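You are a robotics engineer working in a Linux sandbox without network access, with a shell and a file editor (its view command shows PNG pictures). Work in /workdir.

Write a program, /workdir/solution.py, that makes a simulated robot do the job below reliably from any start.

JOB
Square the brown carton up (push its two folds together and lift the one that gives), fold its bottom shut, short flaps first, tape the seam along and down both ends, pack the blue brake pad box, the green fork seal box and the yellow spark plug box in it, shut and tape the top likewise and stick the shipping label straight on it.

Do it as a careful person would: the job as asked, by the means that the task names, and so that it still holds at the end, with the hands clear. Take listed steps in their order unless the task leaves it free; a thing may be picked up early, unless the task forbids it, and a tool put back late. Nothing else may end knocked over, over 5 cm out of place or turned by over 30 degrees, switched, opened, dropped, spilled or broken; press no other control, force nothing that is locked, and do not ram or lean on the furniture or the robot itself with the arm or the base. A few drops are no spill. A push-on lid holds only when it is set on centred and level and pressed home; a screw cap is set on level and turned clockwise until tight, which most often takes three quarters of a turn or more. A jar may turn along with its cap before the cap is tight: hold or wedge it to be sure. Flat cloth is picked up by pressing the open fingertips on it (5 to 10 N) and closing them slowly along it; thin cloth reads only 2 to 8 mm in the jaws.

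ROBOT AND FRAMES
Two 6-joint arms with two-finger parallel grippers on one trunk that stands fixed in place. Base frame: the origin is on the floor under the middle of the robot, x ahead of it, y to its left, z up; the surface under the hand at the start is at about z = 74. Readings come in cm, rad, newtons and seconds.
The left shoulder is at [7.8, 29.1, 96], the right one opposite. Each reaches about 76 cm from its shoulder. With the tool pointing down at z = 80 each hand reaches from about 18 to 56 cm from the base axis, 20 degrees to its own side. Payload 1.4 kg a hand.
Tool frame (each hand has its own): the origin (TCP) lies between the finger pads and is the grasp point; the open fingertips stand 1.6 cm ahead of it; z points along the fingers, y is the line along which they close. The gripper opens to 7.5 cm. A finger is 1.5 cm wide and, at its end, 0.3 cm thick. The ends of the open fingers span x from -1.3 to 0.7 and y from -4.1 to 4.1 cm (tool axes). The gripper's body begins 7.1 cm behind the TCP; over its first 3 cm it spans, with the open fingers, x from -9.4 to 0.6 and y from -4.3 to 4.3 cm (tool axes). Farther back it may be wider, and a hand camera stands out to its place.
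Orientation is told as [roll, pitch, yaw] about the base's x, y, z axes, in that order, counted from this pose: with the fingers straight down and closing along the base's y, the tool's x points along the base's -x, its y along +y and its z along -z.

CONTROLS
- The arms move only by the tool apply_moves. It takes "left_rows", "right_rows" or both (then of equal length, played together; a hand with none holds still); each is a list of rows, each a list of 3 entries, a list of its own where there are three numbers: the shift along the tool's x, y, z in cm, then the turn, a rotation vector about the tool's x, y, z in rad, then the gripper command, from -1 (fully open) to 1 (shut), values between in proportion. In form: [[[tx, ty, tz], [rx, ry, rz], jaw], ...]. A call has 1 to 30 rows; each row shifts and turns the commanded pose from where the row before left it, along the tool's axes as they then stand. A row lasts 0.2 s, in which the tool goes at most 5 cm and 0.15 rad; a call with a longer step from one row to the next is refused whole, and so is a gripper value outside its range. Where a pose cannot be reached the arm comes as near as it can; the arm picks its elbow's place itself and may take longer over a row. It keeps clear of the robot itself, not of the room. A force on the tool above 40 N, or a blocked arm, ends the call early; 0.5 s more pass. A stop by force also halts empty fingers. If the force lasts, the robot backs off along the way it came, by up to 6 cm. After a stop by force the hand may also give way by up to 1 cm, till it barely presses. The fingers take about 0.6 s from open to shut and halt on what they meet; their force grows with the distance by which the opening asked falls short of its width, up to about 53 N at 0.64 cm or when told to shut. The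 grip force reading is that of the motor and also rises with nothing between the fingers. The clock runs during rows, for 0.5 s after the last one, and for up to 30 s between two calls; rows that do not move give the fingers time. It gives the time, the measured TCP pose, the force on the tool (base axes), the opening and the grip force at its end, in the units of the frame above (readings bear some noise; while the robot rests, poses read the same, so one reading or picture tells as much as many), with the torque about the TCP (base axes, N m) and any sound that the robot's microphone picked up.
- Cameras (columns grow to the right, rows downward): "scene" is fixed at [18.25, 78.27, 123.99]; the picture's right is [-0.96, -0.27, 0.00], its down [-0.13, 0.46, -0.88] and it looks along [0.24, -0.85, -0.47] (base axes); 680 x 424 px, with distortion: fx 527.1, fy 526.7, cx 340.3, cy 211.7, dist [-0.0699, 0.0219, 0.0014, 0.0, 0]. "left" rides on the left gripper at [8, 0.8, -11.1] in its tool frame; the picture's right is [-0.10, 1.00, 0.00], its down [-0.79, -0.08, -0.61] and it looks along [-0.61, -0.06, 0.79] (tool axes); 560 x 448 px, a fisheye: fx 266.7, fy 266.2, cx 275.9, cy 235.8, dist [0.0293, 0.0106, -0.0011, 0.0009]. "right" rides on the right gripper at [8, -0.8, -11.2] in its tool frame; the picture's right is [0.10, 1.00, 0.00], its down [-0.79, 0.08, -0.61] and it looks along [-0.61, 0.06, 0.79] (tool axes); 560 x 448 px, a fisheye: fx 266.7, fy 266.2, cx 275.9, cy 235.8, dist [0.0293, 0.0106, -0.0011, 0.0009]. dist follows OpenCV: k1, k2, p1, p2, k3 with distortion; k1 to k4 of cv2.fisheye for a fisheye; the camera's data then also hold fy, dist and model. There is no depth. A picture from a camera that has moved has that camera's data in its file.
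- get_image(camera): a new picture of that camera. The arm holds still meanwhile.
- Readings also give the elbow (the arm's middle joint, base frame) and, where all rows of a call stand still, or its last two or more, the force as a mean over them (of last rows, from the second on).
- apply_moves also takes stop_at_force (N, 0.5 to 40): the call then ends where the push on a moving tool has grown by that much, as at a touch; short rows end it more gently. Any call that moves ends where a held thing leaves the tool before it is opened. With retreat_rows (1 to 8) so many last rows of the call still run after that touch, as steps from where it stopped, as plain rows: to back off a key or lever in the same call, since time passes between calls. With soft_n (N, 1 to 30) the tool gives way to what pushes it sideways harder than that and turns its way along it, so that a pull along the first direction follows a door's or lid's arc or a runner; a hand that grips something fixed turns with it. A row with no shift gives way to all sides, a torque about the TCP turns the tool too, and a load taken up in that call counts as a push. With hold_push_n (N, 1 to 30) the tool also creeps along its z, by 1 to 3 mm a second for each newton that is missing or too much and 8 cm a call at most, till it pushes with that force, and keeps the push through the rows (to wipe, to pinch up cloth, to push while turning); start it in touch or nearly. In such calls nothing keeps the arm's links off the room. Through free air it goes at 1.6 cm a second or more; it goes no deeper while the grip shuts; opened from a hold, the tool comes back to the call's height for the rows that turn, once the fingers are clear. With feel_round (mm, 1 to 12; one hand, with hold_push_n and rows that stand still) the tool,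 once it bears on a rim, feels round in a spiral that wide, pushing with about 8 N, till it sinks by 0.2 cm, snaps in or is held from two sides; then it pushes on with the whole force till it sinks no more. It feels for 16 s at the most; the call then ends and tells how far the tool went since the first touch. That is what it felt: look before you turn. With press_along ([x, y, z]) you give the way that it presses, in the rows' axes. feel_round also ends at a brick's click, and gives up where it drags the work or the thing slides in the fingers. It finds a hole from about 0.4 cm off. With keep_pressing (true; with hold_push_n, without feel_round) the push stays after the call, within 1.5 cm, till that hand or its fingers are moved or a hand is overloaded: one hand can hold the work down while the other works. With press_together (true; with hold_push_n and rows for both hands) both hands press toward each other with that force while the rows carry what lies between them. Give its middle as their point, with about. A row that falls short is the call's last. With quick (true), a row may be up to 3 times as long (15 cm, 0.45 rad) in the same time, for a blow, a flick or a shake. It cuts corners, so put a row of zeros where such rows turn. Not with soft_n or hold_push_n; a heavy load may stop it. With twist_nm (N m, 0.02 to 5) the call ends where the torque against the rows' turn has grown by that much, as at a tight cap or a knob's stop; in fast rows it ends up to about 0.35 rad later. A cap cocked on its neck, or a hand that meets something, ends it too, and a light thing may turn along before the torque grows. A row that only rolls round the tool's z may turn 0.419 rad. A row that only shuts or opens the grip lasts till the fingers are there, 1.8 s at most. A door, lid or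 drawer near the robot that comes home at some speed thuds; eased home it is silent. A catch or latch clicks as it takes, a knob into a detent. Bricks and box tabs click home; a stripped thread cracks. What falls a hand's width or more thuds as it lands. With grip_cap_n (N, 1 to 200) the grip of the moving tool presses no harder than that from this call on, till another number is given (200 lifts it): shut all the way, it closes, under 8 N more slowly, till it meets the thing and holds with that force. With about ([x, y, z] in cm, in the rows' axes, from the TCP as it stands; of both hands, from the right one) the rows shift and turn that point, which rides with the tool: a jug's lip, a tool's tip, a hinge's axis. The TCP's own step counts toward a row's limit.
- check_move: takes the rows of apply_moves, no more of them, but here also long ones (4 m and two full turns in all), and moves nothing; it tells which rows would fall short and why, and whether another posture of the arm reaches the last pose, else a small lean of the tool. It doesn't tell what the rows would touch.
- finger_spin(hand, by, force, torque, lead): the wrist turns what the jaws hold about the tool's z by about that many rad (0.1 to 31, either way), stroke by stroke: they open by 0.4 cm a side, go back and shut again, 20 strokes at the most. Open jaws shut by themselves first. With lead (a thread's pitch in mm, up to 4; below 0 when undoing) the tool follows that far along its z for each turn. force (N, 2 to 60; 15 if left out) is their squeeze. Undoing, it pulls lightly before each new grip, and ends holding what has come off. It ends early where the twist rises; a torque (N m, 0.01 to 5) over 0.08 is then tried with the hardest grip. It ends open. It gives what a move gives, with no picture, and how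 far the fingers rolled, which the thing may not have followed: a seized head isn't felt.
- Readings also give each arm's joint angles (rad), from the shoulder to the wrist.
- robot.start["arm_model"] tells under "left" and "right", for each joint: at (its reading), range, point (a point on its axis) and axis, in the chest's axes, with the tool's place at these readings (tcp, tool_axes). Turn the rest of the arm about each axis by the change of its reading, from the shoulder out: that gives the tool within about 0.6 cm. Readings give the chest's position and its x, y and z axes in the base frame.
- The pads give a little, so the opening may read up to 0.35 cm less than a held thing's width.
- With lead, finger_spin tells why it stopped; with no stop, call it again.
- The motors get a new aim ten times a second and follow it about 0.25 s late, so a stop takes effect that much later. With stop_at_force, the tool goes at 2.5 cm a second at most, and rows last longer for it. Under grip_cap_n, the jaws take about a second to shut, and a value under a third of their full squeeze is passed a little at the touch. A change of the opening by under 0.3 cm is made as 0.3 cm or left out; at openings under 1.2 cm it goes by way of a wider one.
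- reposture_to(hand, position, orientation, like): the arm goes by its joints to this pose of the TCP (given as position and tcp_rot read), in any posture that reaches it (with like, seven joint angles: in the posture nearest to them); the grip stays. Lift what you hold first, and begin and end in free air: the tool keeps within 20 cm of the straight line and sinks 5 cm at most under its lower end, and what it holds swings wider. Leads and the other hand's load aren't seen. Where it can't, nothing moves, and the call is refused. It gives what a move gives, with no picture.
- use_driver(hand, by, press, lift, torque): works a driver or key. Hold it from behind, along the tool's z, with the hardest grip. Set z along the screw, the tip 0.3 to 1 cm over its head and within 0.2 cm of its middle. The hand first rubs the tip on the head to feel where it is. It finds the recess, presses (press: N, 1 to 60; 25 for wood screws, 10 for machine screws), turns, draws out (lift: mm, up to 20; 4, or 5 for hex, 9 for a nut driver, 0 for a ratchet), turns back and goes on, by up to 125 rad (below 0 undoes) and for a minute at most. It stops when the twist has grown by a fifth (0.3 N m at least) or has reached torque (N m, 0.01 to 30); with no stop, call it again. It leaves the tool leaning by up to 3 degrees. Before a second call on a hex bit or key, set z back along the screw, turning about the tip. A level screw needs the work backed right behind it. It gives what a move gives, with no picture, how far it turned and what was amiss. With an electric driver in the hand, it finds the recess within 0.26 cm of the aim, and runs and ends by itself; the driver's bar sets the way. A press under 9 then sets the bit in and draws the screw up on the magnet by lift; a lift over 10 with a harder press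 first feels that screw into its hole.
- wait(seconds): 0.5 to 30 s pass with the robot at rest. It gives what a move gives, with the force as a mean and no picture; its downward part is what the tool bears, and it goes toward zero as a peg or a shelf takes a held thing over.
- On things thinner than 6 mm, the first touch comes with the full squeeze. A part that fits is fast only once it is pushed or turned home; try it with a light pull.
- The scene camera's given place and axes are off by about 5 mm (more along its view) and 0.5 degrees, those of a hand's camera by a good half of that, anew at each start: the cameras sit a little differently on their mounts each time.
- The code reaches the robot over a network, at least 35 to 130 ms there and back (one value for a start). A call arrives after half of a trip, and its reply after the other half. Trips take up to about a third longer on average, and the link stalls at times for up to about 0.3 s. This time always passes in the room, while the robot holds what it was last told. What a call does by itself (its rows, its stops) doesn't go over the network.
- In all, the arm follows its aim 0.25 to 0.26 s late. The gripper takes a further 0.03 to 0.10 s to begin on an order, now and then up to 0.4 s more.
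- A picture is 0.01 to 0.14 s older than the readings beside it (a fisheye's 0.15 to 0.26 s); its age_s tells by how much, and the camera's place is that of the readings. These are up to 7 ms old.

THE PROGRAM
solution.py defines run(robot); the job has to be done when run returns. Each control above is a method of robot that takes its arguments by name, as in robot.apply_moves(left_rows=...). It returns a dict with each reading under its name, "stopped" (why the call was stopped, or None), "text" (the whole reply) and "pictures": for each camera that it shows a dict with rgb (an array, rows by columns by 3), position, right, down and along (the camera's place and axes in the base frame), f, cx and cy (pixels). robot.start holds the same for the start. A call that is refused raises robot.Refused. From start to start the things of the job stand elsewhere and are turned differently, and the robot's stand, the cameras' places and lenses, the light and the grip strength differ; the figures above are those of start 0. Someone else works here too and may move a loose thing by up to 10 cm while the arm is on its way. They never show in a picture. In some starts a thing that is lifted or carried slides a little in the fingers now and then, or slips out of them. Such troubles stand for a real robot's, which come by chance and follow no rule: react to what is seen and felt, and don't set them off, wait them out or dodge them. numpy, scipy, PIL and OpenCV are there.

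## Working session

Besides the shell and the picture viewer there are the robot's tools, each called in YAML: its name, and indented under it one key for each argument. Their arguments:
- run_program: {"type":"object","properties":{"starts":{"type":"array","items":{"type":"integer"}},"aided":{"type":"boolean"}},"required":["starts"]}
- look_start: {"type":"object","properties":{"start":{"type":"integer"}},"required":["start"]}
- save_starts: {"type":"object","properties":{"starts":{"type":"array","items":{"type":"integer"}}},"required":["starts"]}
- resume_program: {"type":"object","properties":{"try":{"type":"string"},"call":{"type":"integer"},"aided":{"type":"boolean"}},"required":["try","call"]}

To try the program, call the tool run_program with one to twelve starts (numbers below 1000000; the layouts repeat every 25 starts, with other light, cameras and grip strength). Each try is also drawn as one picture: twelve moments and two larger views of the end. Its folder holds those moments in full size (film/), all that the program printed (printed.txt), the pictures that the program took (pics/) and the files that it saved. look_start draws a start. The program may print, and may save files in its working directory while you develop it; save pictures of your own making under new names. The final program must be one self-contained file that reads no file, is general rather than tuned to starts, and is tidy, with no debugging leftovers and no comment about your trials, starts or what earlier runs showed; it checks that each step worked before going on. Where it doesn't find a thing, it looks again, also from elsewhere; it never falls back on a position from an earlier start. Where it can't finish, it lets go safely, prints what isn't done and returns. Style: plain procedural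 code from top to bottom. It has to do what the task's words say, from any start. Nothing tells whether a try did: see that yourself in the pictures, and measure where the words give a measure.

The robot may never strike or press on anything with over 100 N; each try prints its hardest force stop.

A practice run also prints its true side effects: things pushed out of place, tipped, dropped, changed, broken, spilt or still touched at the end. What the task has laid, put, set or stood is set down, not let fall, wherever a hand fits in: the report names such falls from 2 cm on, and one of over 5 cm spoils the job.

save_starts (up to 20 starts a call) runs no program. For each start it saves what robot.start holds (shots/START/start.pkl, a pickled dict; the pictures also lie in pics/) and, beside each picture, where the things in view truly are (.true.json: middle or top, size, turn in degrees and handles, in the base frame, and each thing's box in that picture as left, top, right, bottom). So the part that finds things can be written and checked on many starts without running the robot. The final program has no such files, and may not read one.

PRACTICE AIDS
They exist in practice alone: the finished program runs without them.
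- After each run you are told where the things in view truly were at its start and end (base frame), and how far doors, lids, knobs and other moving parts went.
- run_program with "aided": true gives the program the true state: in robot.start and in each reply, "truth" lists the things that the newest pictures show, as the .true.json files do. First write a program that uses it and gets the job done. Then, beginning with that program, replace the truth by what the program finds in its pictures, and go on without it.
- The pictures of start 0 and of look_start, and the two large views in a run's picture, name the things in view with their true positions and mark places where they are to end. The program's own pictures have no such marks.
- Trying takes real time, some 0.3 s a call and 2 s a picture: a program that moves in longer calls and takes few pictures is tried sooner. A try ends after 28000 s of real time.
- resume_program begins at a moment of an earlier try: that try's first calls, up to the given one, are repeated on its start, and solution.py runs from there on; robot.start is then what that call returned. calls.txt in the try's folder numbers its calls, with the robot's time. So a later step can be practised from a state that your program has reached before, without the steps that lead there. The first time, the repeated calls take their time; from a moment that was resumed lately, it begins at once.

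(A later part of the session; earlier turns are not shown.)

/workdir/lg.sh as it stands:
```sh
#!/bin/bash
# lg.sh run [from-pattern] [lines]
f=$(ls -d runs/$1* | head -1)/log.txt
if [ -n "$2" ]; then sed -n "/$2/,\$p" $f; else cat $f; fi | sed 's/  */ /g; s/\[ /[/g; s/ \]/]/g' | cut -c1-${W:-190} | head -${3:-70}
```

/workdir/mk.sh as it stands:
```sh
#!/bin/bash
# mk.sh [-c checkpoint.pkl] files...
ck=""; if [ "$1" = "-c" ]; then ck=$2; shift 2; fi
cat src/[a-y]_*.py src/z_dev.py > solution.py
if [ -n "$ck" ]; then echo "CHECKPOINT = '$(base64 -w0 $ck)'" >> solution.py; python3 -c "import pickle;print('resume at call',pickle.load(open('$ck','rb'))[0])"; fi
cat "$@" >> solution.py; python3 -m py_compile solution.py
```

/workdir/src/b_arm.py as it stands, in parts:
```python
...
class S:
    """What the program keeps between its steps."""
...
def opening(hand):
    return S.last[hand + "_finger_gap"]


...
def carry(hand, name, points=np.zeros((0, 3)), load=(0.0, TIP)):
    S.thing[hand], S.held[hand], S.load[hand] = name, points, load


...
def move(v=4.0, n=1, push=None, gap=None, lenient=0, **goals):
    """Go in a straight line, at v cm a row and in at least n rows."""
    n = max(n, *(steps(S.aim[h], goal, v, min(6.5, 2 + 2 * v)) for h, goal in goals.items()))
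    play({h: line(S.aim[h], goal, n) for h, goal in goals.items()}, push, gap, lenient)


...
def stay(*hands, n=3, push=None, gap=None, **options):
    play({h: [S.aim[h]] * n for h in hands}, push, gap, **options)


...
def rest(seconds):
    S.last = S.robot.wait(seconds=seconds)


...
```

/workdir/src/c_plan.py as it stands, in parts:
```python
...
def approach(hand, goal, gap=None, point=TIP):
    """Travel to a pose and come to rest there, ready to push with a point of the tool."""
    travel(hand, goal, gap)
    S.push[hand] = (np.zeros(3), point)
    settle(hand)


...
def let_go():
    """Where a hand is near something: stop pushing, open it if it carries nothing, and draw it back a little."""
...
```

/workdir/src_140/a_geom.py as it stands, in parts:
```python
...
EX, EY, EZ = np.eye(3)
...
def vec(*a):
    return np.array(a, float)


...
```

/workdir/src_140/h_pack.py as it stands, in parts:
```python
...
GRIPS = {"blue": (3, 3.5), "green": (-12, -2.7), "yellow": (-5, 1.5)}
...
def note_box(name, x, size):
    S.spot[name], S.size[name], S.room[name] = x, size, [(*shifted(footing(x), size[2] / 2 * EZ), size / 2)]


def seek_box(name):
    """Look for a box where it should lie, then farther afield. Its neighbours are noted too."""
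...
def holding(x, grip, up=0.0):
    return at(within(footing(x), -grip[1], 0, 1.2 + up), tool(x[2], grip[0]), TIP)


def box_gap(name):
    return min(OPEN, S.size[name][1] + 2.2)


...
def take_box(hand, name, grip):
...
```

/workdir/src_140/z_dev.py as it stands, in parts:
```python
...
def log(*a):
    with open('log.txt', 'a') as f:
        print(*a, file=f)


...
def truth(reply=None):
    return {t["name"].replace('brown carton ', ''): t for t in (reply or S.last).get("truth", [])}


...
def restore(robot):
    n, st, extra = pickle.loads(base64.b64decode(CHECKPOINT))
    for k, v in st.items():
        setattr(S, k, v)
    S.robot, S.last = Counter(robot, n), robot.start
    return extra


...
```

```bash
cd /workdir; ./lg.sh 142_start630 "checkpoint upright" 90; cat src/h_pack.py
```

```text
checkpoint upright call 677
== pack blue
carton [0.04 0.03 0.27 88.49] [0.66 0.87 0.95] [0.96 0.98 1.] err [0.18 -0.09 0.07] spread 0.12 sq 87.5
decide pinch a flap [47.83 -7.05] 1.0
decide pinch a flap [25.74 3.19] 1.0
carton [-0.08 -0.02 -0.72 86.27] [0.88 0.65 0.9] [0.99 0.96 0.99] err [0.11 -0.11 0.07] spread 0.14 sq 87.5
pinch #699 [51.8, -23.4, 79.2] -89.0 90 bb=90 fb=90 lb=91 rb=90 lw=88 L[36.5 -18.9 89.5] e[0.1 -0.1 0.1] F[0 1 3] g0.3 d1.3/1 R[48.6 -34.8 88.6] e[0.2 -0.1 -0.1] F[0 0 2] g0.3 d0.9/1
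over #700 [51.7, -21.2, 79.9] -56.0 89 bb=90 fb=90 lb=91 rb=90 bt=-1 lw=88 L[36.4 -25.9 90.3] e[-0.1 -0.2 0.2] F[0 0 1] g0.3 d1.8/2 R[55.5 -32.6 89.2] e[-0.3 0.2 -0.1] F[0 0 0] g0.3 d1.2/1
set #703 [51.8, -21.2, 79.7] -56.0 89 bb=90 fb=90 lb=91 rb=90 bt=-1 lw=88 L[36.5 -25.8 90.2] e[0. -0.1 0.1] F[3 -3 -1] g0.3 d0.9/1 R[55.5 -32.6 89.] e[-0.2 0.2 -0.3] F[-7 1 -1] g0.3 d1.7/3
down #704 [51.8, -21.2, 79.2] -56.0 89 bb=90 fb=90 lb=91 rb=90 bt=-1 rt=-1 lw=88 L[36.4 -25.8 89.7] e[-0. -0.1 0.2] F[2 -2 1] g0.3 d0.2/1 R[55.5 -32.7 88.6] e[-0.3 0.1 -0.1] F[-2 2 1] g0.3 d
free #706 [51.9, -21.3, 79.2] -56.0 90 bb=90 fb=90 lb=91 rb=90 bt=-1 rt=-1 lw=88 L[36.4 -25.8 92.9] e[-0.1 -0.1 -0.6] F[0 2 -2] g3.0 d1.8/1 R[56.1 -33.3 92.7] e[0.3 -0.4 0.1] F[-1 0 -2] g3.0
carton [-0.12 0.06 -1.5 87.75] [0.8 0.77 0.9] [0.97 0.98 0.98] err [0.18 -0.14 0.07] spread 0.03 sq 87.5
blue [38.39 10.54 354.77] 5.0 [0.86, 0.52] 1.0
green [36.76 -4.11 352.74] 5.6 [0.6, 0.41] 0.92
yellow [37.65 3.14 355.62] 2.6 [0.67, 0.67] 0.91
ways right {'left': ((np.float64(22.0), 0), 1.0), 'right': ((np.float64(22.0), 0), 1.0)}
blue [38.02 10.78 354.92] 5.0 [0.87, 0.46] 1.0
again [-0.38 0.24 0.14]
box #730 [51.9, -21.3, 79.2] -56.0 90 bb=90 fb=90 lb=91 bt=-1 lw=88 R[38.3 10.8 80.2] e[0.2 0.1 -0.4] F[0 0 -4] g5.0 d3.0/3
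('blue brake pad box', [38.3, 11.0, 80.5], -5.0, 0)
hand on [43.88 -51.94 -20.] 1.0
put #736 [51.9, -21.3, 79.2] -56.0 90 bb=90 fb=90 lb=91 rb=90 bt=-1 rt=-1 lw=88 R[43.5 -51.9 75.1] e[-0.4 0.1 -0.1] F[1 0 0] g5.0 d0.8/1
blue [43.39 -51.74 340.22] 5.0 [0.62, 0.33] 0.93
again [-0.49 0.2 0.22]
 !! 747 ['0.2/1', '1.5/2'] stopped in row 5 (right hand): the held thing left the tool; the commanded pose is now the measured one
regain left True 0.0/0
regain right True 0.1/0
TROUBLE a move was stopped in row 5 (right hand): the held thing left the tool; the commanded pose is now the measured one
== pack blue
carton [0.03 0.1 -0.17 87.58] [0.78 0.89 0.87] [0.97 0.99 1.] err [0.21 -0.04 0.07] spread 0.04 sq 87.5
blue [42.46 -51.7 340.66] 5.0 [0.43, 0.26] 0.81
green [54.96 -51.32 180.] 2.6 [0.18, 0.2] 0.0
yellow [44.43 -53.13 148.03] 2.6 [0.16, 0.16] 0.3
blue [42.71 -51.74 339.74] 5.0 [0.64, 0.36] 0.93
again [0.25 -0.04 -0.93]
 !! 775 ['0.5/1', '1.1/1'] stopped in row 5 (right hand): the held thing left the tool; the commanded pose is now the measured one
regain left True 0.0/0
regain right True 0.1/0
TROUBLE a move was stopped in row 5 (right hand): the held thing left the tool; the commanded pose is now the measured one
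== pack blue
carton [0.01 -0.02 0.03 87.52] [0.77 0.89 0.89] [0.97 0.98 0.98] err [0.22 -0.06 0.07] spread 0.04 sq 87.5
blue [41.99 -51.23 337.74] 5.0 [0.59, 0.36] 0.82
green [43.27 -48.3 337.97] 2.6 [0.17, 0.17] 0.24
yellow [35.64 -69.17 229.1] 2.6 [0.19, 0.19] 0.02
blue [42.2 -51.25 337.66] 5.0 [0.59, 0.33] 0.92
again [0.21 -0.01 -0.08]
box #804 [51.9, -21.3, 79.2] -56.0 90 bb=90 fb=90 lb=91 rb=90 bt=-1 rt=-1 rw=88 R[39.2 -49.8 80.] e[0.2 0.2 -0.2] F[-1 -1 -3] g5.0 d2.0/3
('blue brake pad box', [42.5, -51.1, 80.4], -23.0, 0)
 !! 808 ['0.3/1', '20.6/69'] heard: thud | stopped in row 11 (right hand): the held thing left the tool; the commanded pose is now the measured one
regain left True 0.0/0
regain right True 0.1/0
TROUBLE a move was stopped in row 11 (right hand): the held thing left the tool; the commanded pose is now the measured one
== pack blue
carton [0.02 0. -0.03 87.64] [0.77 0.89 0.91] [0.97 0.98 0.99] err [0.24 -0.06 0.07] spread 0.05 sq 87.5
blue [44.46 -46.29 26.52] 5.0 [0.55, 0.33] 0.6
green [44.65 -40.31 210.] 2.6 [0.16, 0.17] 0.0
yellow [47.15 -39.56 200.] 2.6 [0.15, 0.15] 0.0
ways right {'left': ((np.float64(16.64330626838889), 0), -34.04735345199289), 'right': ((np.float64(32.524692264131794), 0), 1.0)}
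blue [44.68 -46.28 25.83] 5.0 [0.55, 0.3] 0.68
again [0.22 0.01 -0.69]
box #834 [52.0, -21.1, 79.2] -56.0 90 bb=90 fb=90 lb=91 rb=90 rt=-1 rw=88 R[44.9 -46.2 80.] e[0.2 0.1 -0.2] F[0 0 -4] g5.0 d2.1/3
('blue brake pad box', [44.7, -46.1, 80.3], 27.0, 0)
hand on [43.94 -51.86 -20.] 1.0
put #840 [52.0, -21.1, 79.2] -56.0 90 bb=90 fb=90 lb=91 rb=90 rt=-1 rw=88 R[43.6 -51.8 75.2] e[-0.3 0. 0.] F[-2 1 2] g5.0 d0.7/1
blue [43.44 -51.71 340.47] 5.0 [0.62, 0.35] 0.95
again [-0.5 0.15 0.47]
 !! 855 ['0.3/1', '1.4/2'] stopped in row 5 (right hand): the held thing left the tool; the commanded pose is now the measured one
regain left True 0.0/0
regain right True 0.1/0
TROUBLE a move was stopped in row 5 (right hand): the held thing left the tool; the commanded pose is now the measured one
FAILED blue a move was stopped in row 5 (right hand): the held thing left the tool; the commanded pose is now the measured one


# ---------------------------------------------------------------- packing

# The hand just fits the carton, so each box is gripped off its middle and has its own place on the floor.
# Grip: the tool's pitch, and how far the box's middle is ahead of the fingertips.
# Place: of the fingertips across and along the carton and over its floor, and the hand's lean.
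GRIPS = {"blue": (3, 3.5), "green": (-12, -2.7), "yellow": (-5, 1.5)}
PLACES = {"blue": (3.0, -1.2, 2.2, 13), "green": (2.8, 1.9, 2.7, 14), "yellow": (-2.1, 0.2, 2.4, 3)}
FLOOR = TABLE + 0.8


def seek_tray(x, y):
    for how in ((14, 32, 20), (10, 34, 50), (18, 30, -10)):
        tray = find_tray([watch("left", corners(block((x - 16, x + 16), (y - 14, y + 14), (TABLE, TABLE + 4))), *how)], around(x, y, 30))
        if tray is not None:
            S.room["tray"], S.room["boxes"] = [tray], [(tray[0] + EZ, tray[1], tray[2] + (-1.5, -1.5, 1))]
            return
    raise Trouble("the tray was not found")


def footing(x):
    """The axes of a box at x, y and heading, on the tray or on the bench."""
    return upright(*x, TRAY_FLOOR if clearance(vec(*x[:2], TRAY_FLOOR)[None], S.room["tray"])[0] < 0 else TABLE)


def note_box(name, x, size):
    S.spot[name], S.size[name], S.room[name] = x, size, [(*shifted(footing(x), size[2] / 2 * EZ), size / 2)]


def seek_box(name):
    """Look for a box where it should lie, then farther afield. Its neighbours are noted too."""
    x, y = S.spot.get(name, S.room["tray"][0][0])[:2]
    near, unseen = "left" if y > -8 else "right", list(BOXES)[list(BOXES).index(name):]
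    for hand, reach, turned in ((near, 10, 0), (near, 14, 35), (other(near), 16, 0), (near, 22, -30), (near, 22, 10)):
        travel(other(hand), PARK[other(hand)])
        cam = watch(hand, corners(block((x - reach, x + reach), (y - reach, y + reach), (TABLE, TABLE))), 10, 15 + reach / 2, turned)
        for each, found in [(each, find_box(cam, each, around(x, y, reach + 14))) for each in unseen]:
            if found:
                note_box(each, *found)
                unseen.remove(each)
        if name not in unseen and all(each in S.room for each in unseen):
            return S.room.pop("boxes", None)
    if name in unseen:
        raise Trouble(f"the {name} box was not found")


def holding(x, grip, up=0.0):
    return at(within(footing(x), -grip[1], 0, 1.2 + up), tool(x[2], grip[0]), TIP)


def box_gap(name):
    return min(OPEN, S.size[name][1] + 2.2)


def facing(hand, name, x, grip):
    """How freely a hand grips a box at x, y and heading from its better end, and the heading for that."""
    blocks, ends = surroundings(name, "tray", "boxes"), (vec(*x), x + vec(0, 0, 180))
    return max(((min(ease(hand, holding(x, grip, up), blocks, box_gap(name)) for up in (0, 5)), x) for x in ends), key=lambda end: end[0])


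def take_box(hand, name, grip):
    was = facing(hand, name, S.spot[name], grip)[1]
    make_room(hand, holding(was, grip, 5), holding(was, grip))
    approach(hand, holding(was, grip, 5), box_gap(name))
    find = lambda cam: find_box(cam, name, around(*was[:2], 12), footing(was)[0][2])
    x, size = find(look(hand)) or find(watch(hand, corners(*S.room[name]), 14, 13, 20)) or (None, None)
    if x is None or size[1] != S.size[name][1] or norm(x[:2] - was[:2]) > 2 or abs(wrap(x[2] - was[2], 180)) > 15:
        raise Trouble(f"the {name} box has moved")
    x[2] = was[2] + wrap(x[2] - was[2], 180); log('again', x - was)
    note_box(name, x, size)
    travel(hand, holding(x, grip, 5), box_gap(name))
    for up in (size[2] - 0.4, 0):
        move(v=0.8, **{hand: holding(x, grip, up)})
        if miss(hand)[2] > 0.9:
            raise Trouble(f"a finger has come down on the {name} box")
        settle(hand)
    if not shut(hand, 30, size[1] - 0.6, size[1] + 0.4):
        raise Trouble(f"the {name} box is not between the fingers")
    (p, R), S.grip = holding(x, grip), grip
    points = (filled([corners(*S.room.pop(name))], 1.5) - p) @ R
    carry(hand, name, points, (BOXES[name][2], points.mean(0)))
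    move(v=1, **{hand: holding(x, grip, 5)}); th('box', [hand]); log(*[(k, t['centre'], t.get('yaw'), t.get('tilt')) for k, t in truth().items() if name in k])
    settle(hand)


def stopover(hand, name, grip):
    """Where a hand can set a box down so that the right hand can take it for packing, and how freely."""
    size, things = S.size[name], [b for each, blocks in S.room.items() if each not in ("table", "tray", name) for b in blocks]
    edge, (tray, axes, half) = corners(*S.room["table"])[:, 0].min(), S.room["tray"][0]
    blocks = surroundings("tray", name)

    def judge(x):
        points = within(footing(x), 0, 0, 0.5) + np.array([(a, b, 0) for a in (-1, -0.3, 0.3, 1) for b in (-1, 1)]) * size / 2 @ footing(x)[1].T
        out = (np.abs((points - tray) @ axes) - half)[:, :2].max(1)
        yield max(out.min() - 1, -out.max() - 1) / 1.2
        yield (points[:, 0].min() - edge - 4) / 2
        yield (clearance(points, things).min() - 1) / 1.5
        yield min(ease(hand, holding(x, grip, up), blocks, box_gap(name), touching=True) for up in (0.5, 5)) + 0.3
        yield facing("right", name, x, GRIPS[name])[0]

    seeds = [vec(*tray[:2], 0) + offset for offset in ((-2, -7, -20), (-4, -18, -20), (-8, -16, -70))]
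    seeds += [vec(*S.place[0][:2], 0) + offset for offset in ((-2, -26, -20), (-8, -20, -50)) if hand == "right"]
    return max((choose(judge, seed, (5, 5, 25), 300, 0.05) for seed in seeds), key=lambda found: found[1])


def hand_on(hand, name):
    x, worst = stopover(hand, name, S.grip); log('hand on', x, worst)
    if worst < -0.2:
        raise Trouble(f"there is no room to set the {name} box down")
    make_room(hand, holding(x, S.grip, 4))
    approach(hand, holding(x, S.grip, 4))
    move(v=0.5, **{hand: holding(x, S.grip)}, push={hand: -1.5 * EZ}); th('put', [hand])
    if miss(hand)[2] > 1.3:
        S.room["hindrance"] = [(*footing(x), S.size[name] / 2)]
        raise Trouble(f"the {name} box has come down on something")
    carry(hand, None)
    note_box(name, x, S.size[name])
    stay(hand, n=4, push={hand: np.zeros(3)}, gap={hand: box_gap(name)})
    move(v=1.5, **{hand: holding(x, S.grip, 5)})


def stowing(name, high):
    """The right hand's pose with its fingertips this high over the carton's floor, on the way to a box's place."""
    across, along, _, lean = PLACES[name]
    across, lean = (np.interp(high, (5, 10), ends) for ends in ((across, 1.8), (lean, 13)))
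    return world(at(vec(across, along, FLOOR + high - S.place[0][2]), rot(EY, -lean) @ tool(-90, GRIPS[name][0]), TIP))


def is_packed(name):
    """Does the carton's floor show the box's colour?"""
    floor = np.array([world((vec(a, b, -2), np.eye(3)))[0] for a in np.arange(-6.5, 7, 0.5) for b in np.arange(-10, 10.5, 0.5)])
    for back, turned in ((1, 0), (7, -60)):
        cam = watch("right", floor[::40], back, 30, turned)
        log("packed", name, [round(float(sample(paint(cam, n), project(cam, floor)).sum() / 4), 1) for n in BOXES])
        if sample(paint(cam, name), project(cam, floor)).sum() > 16:
            return True
    return False


def stow(name):
    """Lower the box into the carton and let go of it just over the floor."""
    make_room("right", stowing(name, 21))
    approach("right", stowing(name, 21))
    confirm(2.5)
    move(v=1, right=stowing(name, 20))
    settle("right")
    for top, low in ((20, 9), (9, 5), (5, PLACES[name][2])):
        play(dict(right=[stowing(name, high) for high in np.linspace(top, low, 12)[1:]])); th('in%d' % low, ['right'])
        if norm(miss("right")) > 1.5:
            play(dict(right=[stowing(name, high) for high in np.linspace(low, 21, 16)[1:]]))
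            raise Trouble("the hand does not go into the carton")
        settle("right", rounds=1)
    log(*[(k, t['centre'], t.get('yaw'), t.get('tilt')) for k, t in truth().items() if name in k])
    carry("right", None)
    stay("right", n=5, gap=dict(right=opening("right") + 0.7))
    play(dict(right=[stowing(name, high) for high in np.linspace(PLACES[name][2], 21, 20)[1:]])); th('out', ['right'])


def pack(name):
    """Put a box in the carton; where the right hand cannot take it as it lies, it is first set down elsewhere."""
    if not any(S.thing.values()):
        to_work()
        if name in S.spot and norm(S.spot[name][:2] - S.place[0][:2]) < 16 and is_packed(name):
            return
        seek_box(name)
        if facing("right", name, S.spot[name], GRIPS[name])[0] < 0.4:
            ways = {hand: choose(lambda p: [facing(hand, name, S.spot[name], (p[0], 0))[0]], (22,), (10,), 40) for hand in HANDS}
            grips = {hand: ((pitch, 0), free) for hand, ((pitch,), free) in ways.items()}
            hand = max(HANDS[::-1], key=lambda hand: grips[hand][1] if grips[hand][1] < 0 else min(0.75, grips[hand][1], stopover(hand, name, grips[hand][0])[1])); log('ways', hand, grips)
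            take_box(hand, name, grips[hand][0])
    for hand in HANDS:
        if S.thing[hand] and (hand, S.grip) != ("right", GRIPS[name]):
            hand_on(hand, name)
    if not S.thing["right"]:
        take_box("right", name, GRIPS[name])
    stow(name)
    S.spot[name] = vec(*S.place[0][:2], 0)
    if not is_packed(name):
        raise Trouble(f"the {name} box is not in the carton")
```

```bash
cd /workdir; for f in runs/1[0-4]*/log.txt; do awk -v f=${f:5:12} '/^== /{s=$2" "$3} /TROUBLE.*left the tool/{match($0,/row [0-9]+ \([a-z]+/); printf "%s %s %s\n", f, s, substr($0,RSTART,RLENGTH)}' $f; done; grep -n "^BOXES" -A3 src/d_find.py; ./lg.sh 142_start632 "checkpoint green" 24
```

```text
109_start307 tape 5.8 row 27 (right
110_start307 tape 5.8 row 3 (right
120_start307 tape 5.8 row 6 (right
121_start307 tape 5.8 row 13 (right
126_start334 tape 5.8 row 6 (right
128_start410 pack blue row 2 (right
128_start414 tape 5.8 row 1 (right
138_start414 move_gun  row 15 (right
140_start603 tape 5.8 row 7 (right
140_start609 tape 4.9 row 6 (right
140_start622 pack yellow row 5 (right
142_start630 tape 5.8 row 30 (right
142_start630 pack blue row 5 (right
142_start630 pack blue row 5 (right
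142_start630 pack blue row 11 (right
142_start630 pack blue row 5 (right
142_start632 pack yellow row 5 (right
142_start635 tape 4.9 row 27 (right
11:BOXES = {"blue": (133, vec(9.5, 5.0, 2.8), 1.7), "green": (-151, vec(7.5, 5.6, 2.6), 0.8), "yellow": (-85, vec(9.0, 2.6, 2.6), 0.6)}
12-TRAY_FLOOR, LABEL_HIGH, LABEL = TABLE + 0.4, TABLE + 7.5, vec(11.4, 7.6)
13-
14-
checkpoint green call 714
== pack yellow
carton [-0.09 0.14 -0.11 87.79] [0.97 0.55 0.83] [0.96 0.95 0.99] err [0.5 0.07 0.07] spread 0.03 sq 87.8
yellow [47.34 18.83 6.59] 2.6 [0.79, 0.79] 1.0
ways left {'left': ((np.float64(22.0), 0), 1.0), 'right': ((np.float64(45.60017208087191), 0), -1.1728194560927563)}
yellow [44.57 26.1 29.38] 2.6 [0.73, 0.73] 1.0
TROUBLE the yellow box has moved
== pack yellow
carton [0.08 0.05 -0.14 87.76] [0.96 0.52 0.86] [0.96 0.95 0.98] err [0.58 0.12 0.07] spread 0.04 sq 87.8
yellow [44.59 26.07 29.35] 2.6 [0.8, 0.8] 1.0
ways left {'left': ((np.float64(22.0), 0), 1.0), 'right': ((np.float64(45.60017208087191), 0), -2.373266277995124)}
yellow [44.85 26.29 29.26] 2.6 [0.91, 0.91] 1.0
again [0.26 0.23 -0.09]
box #753 [54.1, -18.4, 79.2] -56.0 90 bb=90 lb=90 ft=1 rt=-1 lw=88 L[45.2 26.2 80.6] e[0.3 -0.1 0.] F[0 -1 -2] g2.5 d1.3/1
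('yellow spark plug box', [44.5, 26.3, 80.8], 29.0, 0)
hand on [42.91 -0.53 -57.86] 0.9612942925992272
put #760 [54.1, -18.4, 79.2] -56.0 90 bb=90 lb=90 ft=1 rt=-1 lw=88 L[42.7 -0.5 75.3] e[-0.2 0.1 0.1] F[-1 1 4] g2.5 d1.9/2
yellow [42.6 -0.31 303.01] 2.6 [0.63, 0.63] 1.0
again [-0.31 0.22 0.87]
 !! 775 ['0.5/1', '1.6/2'] stopped in row 5 (right hand): the held thing left the tool; the commanded pose is now the measured one
regain left True 0.0/0
regain right True 0.1/0
TROUBLE a move was stopped in row 5 (right hand): the held thing left the tool; the commanded pose is now the measured one
== pack yellow
```

```bash
cd /workdir; grep -h -A1 "^box  " runs/14[02]*/log.txt | grep "blue" | awk '{print $NF, $(NF-2)}' | sort | uniq -c | sort -rn | head; grep -h -B1 "^out " runs/142*/log.txt | grep "blue" | cut -c1-80
```

```text
      6 0) 80.7],
      6 0) 80.4],
      4 0) 80.3],
      3 1) 80.0],
      3 0) 80.5],
      3 0) 80.2],
      2 1) 80.7],
      2 1) 80.5],
      2 1) 80.3],
      2 0) 80.6],
('blue brake pad box', [52.0, -25.2, 77.6], -55.0, 14)
('blue brake pad box', [52.4, -27.0, 77.5], -55.0, 13)
('blue brake pad box', [53.4, -25.0, 77.2], -55.0, 13)
('blue brake pad box', [53.1, -31.4, 77.3], -56.0, 13)
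('blue brake pad box', [53.4, -24.9, 77.2], -56.0, 13)
('blue brake pad box', [51.4, -25.5, 77.2], 123.0, 13)
('blue brake pad box', [51.5, -26.3, 77.5], -56.0, 13)
('blue brake pad box', [51.1, -25.4, 77.1], -56.0, 13)
('blue brake pad box', [51.8, -24.7, 77.3], -56.0, 13)
('blue brake pad box', [53.1, -25.5, 77.4], -54.0, 13)
('blue brake pad box', [50.8, -25.7, 77.2], -58.0, 13)
```

```bash
cd /workdir; cat > dev/t630.py <<'E'

def run(robot):
    restore(robot)
    name, hand = 'blue', 'left'
    seek_box(name)
    grip = (22, 0)
    for k in range(5):
        try:
            take_box(hand, name, grip)
            rest(4); log('held', k, grip, S.last[hand + '_grip_force'], opening(hand), *[(t['centre'], t.get('tilt')) for n, t in truth().items() if name in n])
            x = vec(40, 24, -5)
            approach(hand, holding(x, S.grip, 4))
            move(v=0.5, **{hand: holding(x, S.grip)}, push={hand: -1.5 * EZ})
            carry(hand, None); note_box(name, x, S.size[name])
            stay(hand, n=4, push={hand: np.zeros(3)}, gap={hand: box_gap(name)})
            move(v=1.5, **{hand: holding(x, S.grip, 5)})
        except Trouble as t:
            log('TROUBLE', t); let_go()
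        grip = GRIPS[name]
E
./mk.sh -c runs/142_start630/ck_ready.pkl dev/t630.py; ./lg.sh 142_start629 "checkpoint topfolded" 40 | cut -c1-170;  echo; ./lg.sh 142_start632 "checkpoint topfolded" 60 | cut -c1-170
```

```text
resume at call 106
checkpoint topfolded call 934
== tape 4.9
carton [0.03 0.07 0.05 87.75 48.47 44.32] [0.89 0.62 0.92] [0.99 0.93 0.99] err [0.04 0.19 0.05] spread 0.07 sq 87.8
gun 1 [58.6 -68.51 16.4] 0.81 0.85 0.96
gun again [-0.4 -0.07 -0.01] 0.9038461538461539
gun #953 [53.9, -17.3, 79.2] -58.0 90 bb=90 rb=90 bt=47 ft=47 lt=90 rt=89 lw=88 R[39. -71.1 78.3] e[0. -0.2 0.] F[0 0 -5] g2.2 d4.7/6
decide press the flaps shut [39.63] 1.0
carton [-0.08 -0.04 -0.16 86.74] [0.91 0.55 0.95] [0.99 0.89 0.99] err [-0.04 0.15 0.05] spread 0.09 sq 87.8
p2 #964 [53.9, -17.3, 79.2] -58.0 90 bb=90 rb=90 bt=76 ft=77 lt=90 rt=89 lw=88 L[44.8 -17.8 86.1] e[-0. -0.6 0.1] F[0 0 10] g5.9 d8.2/13
p3 #965 [53.9, -17.3, 79.2] -58.0 90 bb=90 rb=90 bt=90 ft=90 lt=90 rt=90 lw=88 L[45. -17.9 85.] e[0.2 -0.7 0.4] F[-2 2 11] g4.2 d10.0/15
force [-0. -0. -7.94]
grip [0.02 -0.18] [0.7]
roll (-13.3, -4.9, 0) [0.26 0.28 -0.09] [2. -4. -4.] [-0.25 -0.7 0.38] [53.9, -17.3, 79.2] 10.0/15
 !! 971 ['10.0/15', '4.3/5'] heard: rip, rip
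roll (-12.5, -1.2, 0) [0.1 -0.2 -0.03] [1. -4. -6.] [-0.23 -0.71 0.37] [53.9, -17.3, 79.2] 10.0/15
roll (-13.3, -1.2, 0) [-0.14 0.21 0.19] [-2. 4. -5.] [-0.23 -0.71 0.38] [53.9, -17.3, 79.2] 10.0/15
end #972 [53.9, -17.3, 79.2] -58.0 90 bb=90 rb=90 bt=90 ft=90 lt=90 rt=90 lw=88 L[45. -17.9 85.] e[0.2 -0.7 0.4] F[-2 2 13] g4.1 d10.0/15
roll (-10, 1.95, 0) [0.24 0.12 0.08] [3. -4. -3.] [-0.23 -0.71 0.38] [53.9, -17.3, 79.2] 10.0/15
 !! 975 ['10.0/15', '0.6/0'] heard: rip, rip, rip
roll (-2.5, 1.15, 0) [0.14 -1.01 -0.09] [1. -3. 2.] [-0.23 -0.72 0.37] [53.9, -17.3, 79.2] 10.0/15
 !! 979 ['0.4/1', '0.9/1'] heard: rip, rip, rip
roll (4, 1.15, 25) [0.24 0.41 -0.02] [3. -1. 2.] [-0.13 0.27 -0.21] [53.9, -17.3, 79.2] 0.4/1
top #979 [53.9, -17.3, 79.2] -58.0 90 bb=90 rb=90 bt=90 ft=90 lt=90 rt=90 lw=88 L[27.3 36.3 98.3] e[-0.3 0.2 -0.2] F[1 -1 2] g4.1 d0.4/1 R[44.3 -12.7 104.5] e[0.1 0.2 0.1
decide steady the carton [-110.22 78.28 5.73 7.67] 0.83
carton [0.05 -0.06 0.56 86.92] [0.92 0.51 0.17] [0.97 0.98] err [0.11 -0.08 0.07] spread 0.15 sq 87.8
steady #987 [53.9, -17.3, 79.2] -58.0 90 bb=90 fb=90 lb=90 bt=90 ft=90 lt=90 rt=90 lw=88 L[48.1 -12.5 85.2] e[-0.1 -0.2 -0.2] F[0 1 10] g2.6 d7.9/13 R[44.2 -12.7 104.5] e
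grip [0.02 -0.1] [0.81]
 !! 989 ['7.9/14', '3.8/6'] heard: rip, rip
roll (10.2, 1.8499999999999999, 45) [-0.03 0.07 -0.03] [1. -0. -6.] [-0.37 -0.01 -0.19] [53.9, -17.3, 79.2] 7.9/14
roll (13.3, 1.8499999999999999, 45) [-0.06 -0.09 -0.05] [-3. -3. -5.] [-0.39 0.03 -0.2] [53.9, -17.3, 79.2] 7.8/14
 !! 991 ['7.8/14', '1.4/4'] right hand out of reach, approached as far as the arm can: row 1 (row 1: the arm would meet the other arm; short by 1.3 cm and 0.017 rad)
regain left False 0.0/0
regain right True 0.7/1
TROUBLE a move was out of reach
== tape 4.9
 !! 998 ['4.8/10', '29.0/84'] heard: snap
put #1003 [53.9, -17.3, 79.2] -58.0 90 bb=90 fb=90 lb=90 bt=90 ft=90 lt=90 rt=90 lw=88 R[38.7 -71.2 75.] e[-0.2 -0.2 -0.] F[0 -1 2] g2.2 d1.8/2
regain left True 0.5/1
carton [-1.35 -0.7 6.67 87.32 89.21 95.31] [0.93 0.51 0.78] [1. 0.97 0.99] err [-0.13 0.19 0.07] spread 0.06 sq 87.8
gun 1 [58.41 -68.73 16.35] 0.81 0.79 0.96

checkpoint topfolded call 963
== tape 4.9
carton [-0.07 0.04 0.05 87.94 48.35 44.09] [0.95 0.53 0.85] [0.99 0.91 0.99] err [0.55 0.09 0.07] spread 0.03 sq 87.7
gun 1 [62.11 -62.22 21.96] 0.85 0.74 0.96
gun again [-0.3 -0.1 0.39] 0.7407407407407407
gun #983 [53.8, -17.5, 79.2] -57.0 90 bb=90 rb=90 bt=47 ft=47 lt=90 rt=89 lw=88 R[43.1 -66.8 78.3] e[0.2 -0.1 0.] F[0 0 -5] g2.2 d4.6/6
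decide press the flaps shut [41.64] 1.0
carton [-0.08 0.19 0.11 87.19] [0.96 0.51 0.86] [0.98 0.87 0.98] err [0.47 0.29 0.07] spread 0.04 sq 87.7
p2 #993 [53.8, -17.5, 79.2] -57.0 90 bb=90 rb=90 bt=72 ft=72 lt=90 rt=89 lw=88 L[45.3 -17.7 86.6] e[0.1 -0.3 0.5] F[-1 1 9] g5.9 d7.5/11
p3 #994 [53.8, -17.5, 79.2] -57.0 90 bb=90 rb=90 bt=90 ft=90 lt=90 rt=90 lw=88 L[45.5 -17.8 85.1] e[0.2 -0.4 0.5] F[-4 3 10] g4.3 d9.0/14
force [-0. -0. -8.07]
grip [0.28 0.25] [0.78]
roll (-13.3, -4.9, 0) [0.11 0.4 -0.14] [3. -3. -4.] [-0.04 -0.45 0.51] [53.8, -17.5, 79.2] 9.0/14
 !! 999 ['9.0/14', '4.3/5'] heard: rip, rip
roll (-12.5, -1.2, 0) [0.18 -0.27 -0.01] [0. -3. -5.] [-0.03 -0.46 0.51] [53.8, -17.5, 79.2] 9.0/14
roll (-13.3, -1.2, 0) [-0.21 0.32 0.04] [-3. 4. -5.] [-0.03 -0.46 0.51] [53.8, -17.5, 79.2] 9.0/14
end #1000 [53.8, -17.5, 79.2] -57.0 90 bb=90 rb=90 bt=90 ft=90 lt=90 rt=90 lw=88 L[45.5 -17.8 85.1] e[0.2 -0.4 0.5] F[0 1 13] g4.3 d9.0/14
roll (-10, 1.95, 0) [0.1 0.18 0.15] [2. -5. -1.] [-0.03 -0.46 0.51] [53.8, -17.5, 79.2] 9.0/14
 !! 1002 ['9.0/14', '0.6/0'] heard: rip, rip, rip
roll (-2.5, 1.15, 0) [0.13 -1.19 0.04] [2. -3. 2.] [-0.03 -0.47 0.51] [53.8, -17.5, 79.2] 9.0/14
 !! 1006 ['0.5/1', '1.0/2'] heard: rip, rip
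roll (4, 1.15, 25) [0.17 0.08 0.07] [3. -2. 2.] [-0.07 0.15 0.12] [53.8, -17.5, 79.2] 0.5/1
top #1006 [53.8, -17.5, 79.2] -57.0 90 bb=90 rb=90 bt=90 ft=90 lt=90 rt=90 lw=88 L[27.4 36.2 98.6] e[-0.1 0.1 0.1] F[2 0 2] g4.2 d0.5/1 R[44.2 -13.5 104.3] e[-0.1 0. 0.1]
decide steady the carton [-104.68 77.44 5.59 7.25] 1.0
carton [-0.17 -0.09 -0.1 87.31] [0.96 0.65 0.25] [0.99 0.98] err [0.45 -0.02 0.07] spread 0.04 sq 87.7
steady #1012 [53.8, -17.5, 79.2] -57.0 90 bb=90 fb=90 lb=90 bt=90 ft=90 lt=90 rt=90 lw=88 L[49. -13. 85.4] e[0.3 -0. 0.] F[-1 0 11] g2.4 d8.1/13 R[44.2 -13.5 104.2] e[-0.
grip [0. -0.15] [1.]
 !! 1014 ['8.2/14', '4.2/6'] heard: rip, rip, rip
roll (10.2, 1.8499999999999999, 45) [-0.22 -0.01 -0.32] [0. -0. -7.] [0.32 -0.52 -0.] [53.8, -17.5, 79.2] 8.2/14
roll (13.3, 1.8499999999999999, 45) [0.08 0.14 0.07] [-2. -3. -6.] [0.32 -0.52 0.01] [53.8, -17.5, 79.2] 8.2/14
roll (13.3, -1.2, 45) [0.08 0.14 0.08] [1. -1. -2.] [0.32 -0.52 0.01] [53.8, -17.5, 79.2] 8.2/14
 !! 1019 ['8.2/14', '2.2/6'] heard: rip, rip, snap, rip
roll (12.5, -5.2, 45) [0.58 0.5 -0.02] [-1. 4. -2.] [0.49 -0.53 -0.01] [53.8, -17.5, 79.2] 8.2/14
TROUBLE the tape parted too soon
== tape 4.9
 !! 1024 ['2.0/2', '40.7/120'] heard: snap
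put #1028 [53.9, -17.7, 79.2] -57.0 90 bb=90 fb=90 lb=90 bt=90 ft=90 lt=90 rt=90 lw=88 R[43.2 -66.9 75.] e[0. 0.2 -0.4] F[0 -1 4] g2.2 d1.3/2
carton [0.29 -0.11 -0.09 87.56 94.67 93.02] [0.88 0.56 0.89] [0.99 0.97 0.99] err [0.59 0.14 0.07] spread 0.05 sq 87.7
gun 1 [62.92 -62.59 21.67] 0.82 0.78 0.96
gun again [-0.45 0.06 0.47] 0.7468354430379747
gun #1051 [53.9, -17.7, 79.2] -57.0 90 bb=90 rb=90 bt=90 ft=90 lt=90 rt=90 lw=88 R[43.6 -67.1 78.4] e[0.1 -0.4 0.1] F[0 -1 -6] g2.2 d4.4/6
decide press the flaps shut [42.27] 1.0
carton [-0.21 -0.29 -0.22 86.75] [0.9 0.66 1.] [0.98 0.98 0.99] err [0.38 -0.15 0.07] spread 0.06 sq 87.7
p2 #1062 [54.0, -17.8, 79.2] -58.0 90 bb=90 bt=90 ft=90 lt=90 rt=90 lw=88 L[44.8 -17. 85.] e[-0.6 1.1 -1.1] F[-1 2 9] g5.9 d5.7/7
p3 #1063 [54.1, -17.8, 79.2] -58.0 90 bb=90 bt=90 ft=90 lt=90 rt=90 lw=88 L[44.8 -17.3 85.] e[-0.5 0.8 0.4] F[-6 8 15] g4.3 d8.5/11
force [-0. -0. -7.93]
grip [-0.22 0.76] [0.93]
roll (-13.3, -4.9, 0) [0.16 0. -0.08] [1. -5. -5.] [0.01 0.97 0.4] [54.1, -17.8, 79.2] 8.5/11
 !! 1067 ['8.7/11', '8.3/6'] stopped in row 9 (left hand): the arm was blocked (hand on something outside); the commanded pose is now the measured one
regain left True 0.2/0
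regain right True 0.8/2
roll (-12.5, -1.2, 0) [-0.14 0.01 -0.31] [1. -2. -7.] [-0.03 0.94 0.42] [54.1, -17.8, 79.2] 6.3/7
roll (-13.3, -1.2, 0) [0. 0.12 0.22] [-2. 4. -5.] [-0.03 0.93 0.42] [54.1, -17.8, 79.2] 6.3/7
roll (-13.3, -4.9, 0) [-0.06 0.07 0.28] [0. -0. -2.] [-0.03 0.93 0.42] [54.1, -17.8, 79.2] 6.3/7
 !! 1075 ['6.3/7', '4.2/5'] heard: rip, rip, rip
roll (-12.5, -1.2, 0) [0. 0.13 -0.37] [1. -3. -6.] [-0.03 0.92 0.4] [54.1, -17.8, 79.2] 6.3/7
roll (-13.3, -1.2, 0) [-0.03 0.09 -0.06] [-2. 4. -5.] [-0.03 0.92 0.41] [54.1, -17.8, 79.2] 6.3/7
end #1076 [54.1, -17.8, 79.2] -58.0 90 bb=90 bt=90 ft=90 lt=90 rt=90 lw=88 L[44.8 -17.3 85.] e[-0.5 0.8 0.4] F[-3 5 13] g4.2 d6.3/7
roll (-10, 1.95, 0) [0.06 0.19 -0.08] [2. -4. -2.] [-0.02 0.9 0.42] [54.1, -17.8, 79.2] 6.3/7
 !! 1079 ['6.3/7', '0.4/0'] heard: rip, rip, rip
```

resume_program:
  try: "142_start630"
  call: 106
  aided: true

```text
start 630: the program ran to its end; ended at 352 s after 108 calls; force stops 0; side effects: none; picture: runs/143_start630/film.png
truly, at the start (base frame, cm): brown carton middle [43.0, -22.0, 74.2], turned -90.0 degrees; blue brake pad box middle [38.1, 10.8, 75.8], turned -5.0 degrees; brown carton inside top [38.5, -22.0, 81.8], turned -90.0 degrees; green fork seal box middle [36.4, -4.0, 75.7], turned -6.0 degrees; yellow spark plug box middle [37.8, 3.3, 75.7], turned -4.0 degrees; shipping label middle [54.1, -2.1, 81.5], turned -100.0 degrees; orange spares tray middle [37.4, 3.3, 74.7], turned -95.0 degrees; brown carton left bottom flap middle [34.5, -18.5, 74.8], turned to 0.0 degrees (shut 90.0, open 0.0); brown carton front bottom flap middle [34.1, -22.0, 74.2], turned to 0.0 degrees (shut 90.0, open 0.0); brown carton back bottom flap middle [34.1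, -37.0, 75.1], turned to 0.0 degrees (shut 90.0, open 0.0); brown carton left wall middle [43.0, -18.5, 74.8], turned to 2.0 degrees (shut 90.0, open 0.0); brown carton right bottom flap middle [34.5, -40.5, 74.4], turned to -0.0 degrees (shut 90.0, open 0.0); brown carton back wall middle [43.0, -37.0, 75.1], turned to 178.0 degrees (shut 90.0, open 0.0); label feeder middle [56.6, -2.5, 77.7], turned -100.0 degrees; brown carton right wall middle [43.0, -40.5, 74.4], turned to 2.0 degrees (shut 90.0, open 0.0); brown carton left top flap middle [51.5, -18.5, 74.8], turned to 0.0 degrees (shut 90.0, open 0.0)
truly, at the end (base frame, cm): brown carton middle [43.0, -22.0, 74.2], turned -90.0 degrees; blue brake pad box middle [38.8, 24.4, 75.4], turned -4.0 degrees; brown carton inside top [38.5, -22.0, 81.8], turned -90.0 degrees; green fork seal box middle [36.5, -4.0, 75.7], turned -6.0 degrees; yellow spark plug box middle [37.8, 3.3, 75.7], turned -4.0 degrees; shipping label middle [54.1, -2.1, 81.5], turned -100.0 degrees; orange spares tray middle [37.4, 3.3, 74.7], turned -95.0 degrees; brown carton back bottom flap middle [34.1, -37.0, 75.1], turned to 0.0 degrees (shut 90.0, open 0.0); brown carton right bottom flap middle [34.5, -40.5, 74.4], turned to -0.0 degrees (shut 90.0, open 0.0); brown carton right wall middle [43.0, -40.5, 74.4], turned to 2.0 degrees (shut 90.0, open 0.0); brown carton back wall middle [43.0, -37.0, 75.1], turned to 178.0 degrees (shut 90.0, open 0.0); label feeder middle [56.6, -2.5, 77.7], turned -100.0 degrees; brown carton front bottom flap middle [34.1, -22.0, 74.2], turned to 0.0 degrees (shut 90.0, open 0.0); brown carton right top flap middle [51.5, -40.5, 74.4], turned to -0.0 degrees (shut 90.0, open 0.0); brown carton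 back top flap middle [51.9, -37.0, 75.1], turned to 0.0 degrees (shut 90.0, open 0.0); brown carton left bottom flap middle [34.5, -18.5, 74.8], turned to 0.0 degrees (shut 90.0, open 0.0)
truly, parts that move: brown carton left bottom flap turns from 90 (shut) to 0 (open) degrees: 0 at the start, 0 to 0 on the way, 0 at the end; brown carton front bottom flap turns from 90 (shut) to 0 (open) degrees: 0 at the start, 0 to 0 on the way, 0 at the end; brown carton back bottom flap turns from 90 (shut) to 0 (open) degrees: 0 at the start, 0 to 0 on the way, 0 at the end; brown carton left wall turns from 90 (shut) to 0 (open) degrees: 2 at the start, 2 to 2 on the way, 2 at the end; brown carton right bottom flap turns from 90 (shut) to 0 (open) degrees: -0 at the start, -0 to -0 on the way, -0 at the end; brown carton back wall turns from 90 (shut) to 0 (open) degrees: 178 at the start, 178 to 178 on the way, 178 at the end; brown carton right wall turns from 90 (shut) to 0 (open) degrees: 2 at the start, 2 to 2 on the way, 2 at the end; brown carton left top flap turns from 90 (shut) to 0 (open) degrees: 0 at the start, 0 to 0 on the way, 0 at the end
```

```bash
cd /workdir; ./lg.sh 143 | grep "held\|TROUBLE\|!!" | cut -c1-150; ./lg.sh 142_start629 "TROUBLE a move was out" 70 | cut -c1-150 | grep -v "^ !!\|^roll\|^decide"
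```

```text
 !! 120 ['1.0/1', '0.0/1'] stopped in row 5 (left hand): the held thing left the tool; the commanded pose is now the measured one
TROUBLE a move was stopped in row 5 (left hand): the held thing left the tool; the commanded pose is now the measured one
held 1 (3, 3.5) 26.9 4.96 ([38.0, 10.6, 80.8], 1)
held 2 (3, 3.5) 27.0 4.96 ([39.2, 24.1, 80.5], 0)
held 3 (3, 3.5) 27.3 4.96 ([39.7, 24.2, 80.4], 0)
held 4 (3, 3.5) 27.1 4.96 ([39.4, 24.2, 80.0], 1)
TROUBLE a move was out of reach
== tape 4.9
put #1003 [53.9, -17.3, 79.2] -58.0 90 bb=90 fb=90 lb=90 bt=90 ft=90 lt=90 rt=90 lw=88 R[38.7 -71.2 75.] e[-0.2 -0.2 -0.] F[0 -1 2] g2.2 d1.8/2
regain left True 0.5/1
carton [-1.35 -0.7 6.67 87.32 89.21 95.31] [0.93 0.51 0.78] [1. 0.97 0.99] err [-0.13 0.19 0.07] spread 0.06 sq 87.8
gun 1 [58.41 -68.73 16.35] 0.81 0.79 0.96
gun again [-0.34 -0.18 -0.03] 0.9176470588235294
gun #1025 [52.2, -17.5, 79.2] -51.0 90 bb=90 bt=90 ft=90 lt=90 rt=90 lw=88 R[38.8 -71.4 78.4] e[0. -0.2 0.1] F[0 0 -6] g2.2 d4.6/7
carton [-0.02 -0.32 -0.03 86.61] [0.91 0.65 0.26] [0.99 0.98 0.98] err [-0.15 -0.13 0.07] spread 0.09 sq 87.8
p2 #1036 [52.2, -17.5, 79.2] -51.0 90 bb=90 bt=90 ft=90 lt=90 rt=90 lw=88 L[42.3 -17.8 85.] e[-0.8 1.1 -1.1] F[1 0 11] g6.0 d5.5/7
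p3 #1037 [52.2, -17.5, 79.2] -51.0 90 bb=90 bt=90 ft=90 lt=90 rt=90 lw=88 L[42.4 -18. 84.9] e[-0.6 0.8 0.4] F[-2 3 14] g4.3 d8.3/11
force [-0. -0. -7.92]
grip [0.06 0.03] [0.67]
end #1041 [52.2, -17.5, 79.2] -51.0 90 bb=90 bt=90 ft=90 lt=90 rt=90 lw=88 L[42.4 -18. 84.9] e[-0.7 0.8 0.4] F[-3 5 14] g4.3 d8.3/11
top #1049 [52.2, -17.6, 79.2] -51.0 90 bb=90 bt=90 ft=90 lt=90 rt=90 lw=88 L[27.6 36. 98.6] e[0. -0.2 0.1] F[2 0 1] g4.2 d0.6/1 R[41.7 -14.5 104.4] e[
carton [-0.03 -0. 0.02 86.72] [0.9 0.75 0.25] [0.99 0.99] err [-0.14 -0.17 0.07] spread 0.12 sq 87.8
steady #1057 [52.2, -17.5, 79.2] -51.0 90 bb=90 fb=90 lb=90 bt=90 ft=90 lt=90 rt=90 lw=88 L[46.9 -15. 85.3] e[0.2 -0. -0.1] F[-2 2 10] g2.5 d8.5/14 R[
grip [0.05 -0.2] [0.96]
end #1064 [52.2, -17.6, 79.2] -51.0 90 bb=90 fb=90 lb=90 bt=90 ft=90 lt=90 rt=90 lw=88 L[46.9 -15.2 85.3] e[0.2 -0.3 -0.1] F[0 0 10] g2.5 d8.6/15 R[31
cut #1068 [52.2, -17.6, 79.2] -51.0 90 bb=90 fb=90 lb=90 bt=90 ft=90 lt=90 rt=90 lw=88 L[27.5 36.2 98.6] e[-0.1 0.1 0.1] F[2 0 1] g2.5 d0.6/1 R[26. 4.
put #1074 [52.2, -17.6, 79.2] -51.0 90 rw=88 R[38.8 -71.4 75.2] e[-0.2 -0.4 0.1] F[0 0 2] g2.2 d1.7/2
carton [0.07 0.28 0.13 87.33 89.43 91.93] [0.9 0.55 0.79] [1. 0.98 0.98] err [-0.13 0.19 0.07] spread 0.09 sq 87.8
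checkpoint toptaped call 1083
== stick_label
carton [-0.06 -0.08 0.15 87.42] [0.91 0.5 0.78] [0.99 0.96 0.99] err [-0.19 0.1 0.07] spread 0.10 sq 87.8
label [63.73 -3.53 2.19] 1.0 0.92
peeled #1103 L[55.9 -1.8 96.5] e[0.1 0.1 -0.] F[-1 0 -2] g0.0 R[27.5 -44.2 98.6] e[-0. 0. 0.1] F[-1 2 -1] g7.5 [60.2, -1.9, 94.5] yaw -88.0 tilt 28 [9
hanging [0.27 -0.01 -1.33 34.62 0.54] [0.76]
carton [0.21 0. -0.21 87.62] [0.89 0.58 0.54] [0.99 0.97 0.54] err [0.02 0.11 0.07] spread 0.06 sq 87.8
laid #1112 L[41.3 -21. 85.4] e[0.1 -0.2 0.3] F[1 0 2] g0.0 R[47.5 -22.7 96.9] e[0.1 0.4 -0.] F[-4 -1 -1] g7.5 [44.3, -24.3, 85.1] yaw -140.0 tilt 0 [8
dab #1117 L[41.3 -21. 85.4] e[0.1 -0.2 0.3] F[1 -2 2] g0.0 R[46.6 -27.2 84.5] e[0.1 0.1 -0.1] F[3 -1 13] g3.0 [44.3, -24.3, 85.1] yaw -140.0 tilt 0 [8
dab #1120 L[41.3 -21. 85.4] e[0.1 -0.2 0.3] F[2 -2 1] g0.0 R[44.6 -24.8 84.5] e[-0. 0.2 -0.1] F[1 0 11] g3.0 [44.3, -24.3, 85.1] yaw -140.0 tilt 0 [84
off #1123 L[38.1 -17. 85.4] e[0.2 -0.2 0.2] F[2 -3 -2] g1.2 R[44.6 -24.9 84.5] e[-0. 0.2 -0.] F[0 -1 18] g3.0 [44.2, -24.2, 84.5] yaw -140.0 tilt 0 [8
dab #1129 L[27.4 36.2 98.5] e[-0.2 0. 0.] F[-1 -1 -1] g1.3 R[43.4 -23.4 84.5] e[-0. 0.1 -0.1] F[0 0 11] g3.0 [44.2, -24.2, 84.5] yaw -140.0 tilt 0 [84
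dab #1132 L[27.5 36.2 98.6] e[-0.1 0. 0.1] F[0 -1 -2] g1.3 R[42. -21.8 84.5] e[-0.1 0.2 -0.1] F[0 -1 11] g3.0 [44.2, -24.2, 84.5] yaw -140.0 tilt 0 [8
dab #1135 L[27.5 36.2 98.7] e[-0.1 0.1 0.2] F[0 -2 -1] g1.3 R[40.8 -20.4 84.5] e[-0.1 0.1 -0.1] F[0 0 11] g3.0 [44.2, -24.2, 84.5] yaw -140.0 tilt 0 [
dab #1138 L[27.5 36.2 98.7] e[-0.1 0.1 0.2] F[1 -1 -2] g1.3 R[45.6 -26.3 84.5] e[0. -0.1 -0.1] F[1 0 12] g3.0 [44.2, -24.2, 84.5] yaw -140.0 tilt 0 [8
dab #1141 L[27.5 36.3 98.7] e[-0.1 0.1 0.2] F[0 0 0] g1.3 R[47.1 -28. 84.4] e[0. -0. -0.1] F[3 0 14] g3.0 [44.2, -24.2, 84.5] yaw -140.0 tilt 0 [84.4,
stuck [0.12 0.09 0.98] 1.0
checkpoint label call 1146
== move_gun
gun 1 [58.4 -68.93 16.11] 0.81 0.78 0.96
take 0 [33.12 0.02 0.02] 1.0
gun again [0.16 -0.05 -0.44] 0.696969696969697
gun #1162 [52.2, -17.5, 79.2] -51.0 90 rt=90 rw=88 R[40. -70.9 78.8] e[0.1 0. 0.1] F[0 0 -6] g2.2 d4.7/6
put #1167 [52.2, -17.5, 79.2] -51.0 90 bb=90 bt=90 ft=90 rt=90 rw=88 R[53.3 -64.3 75.7] e[-0. 0.3 0.] F[-3 2 2] g2.2 d1.7/2
gun 1 [70.56 -69.82 -7.57] 0.88 0.82 0.96
== travel
```

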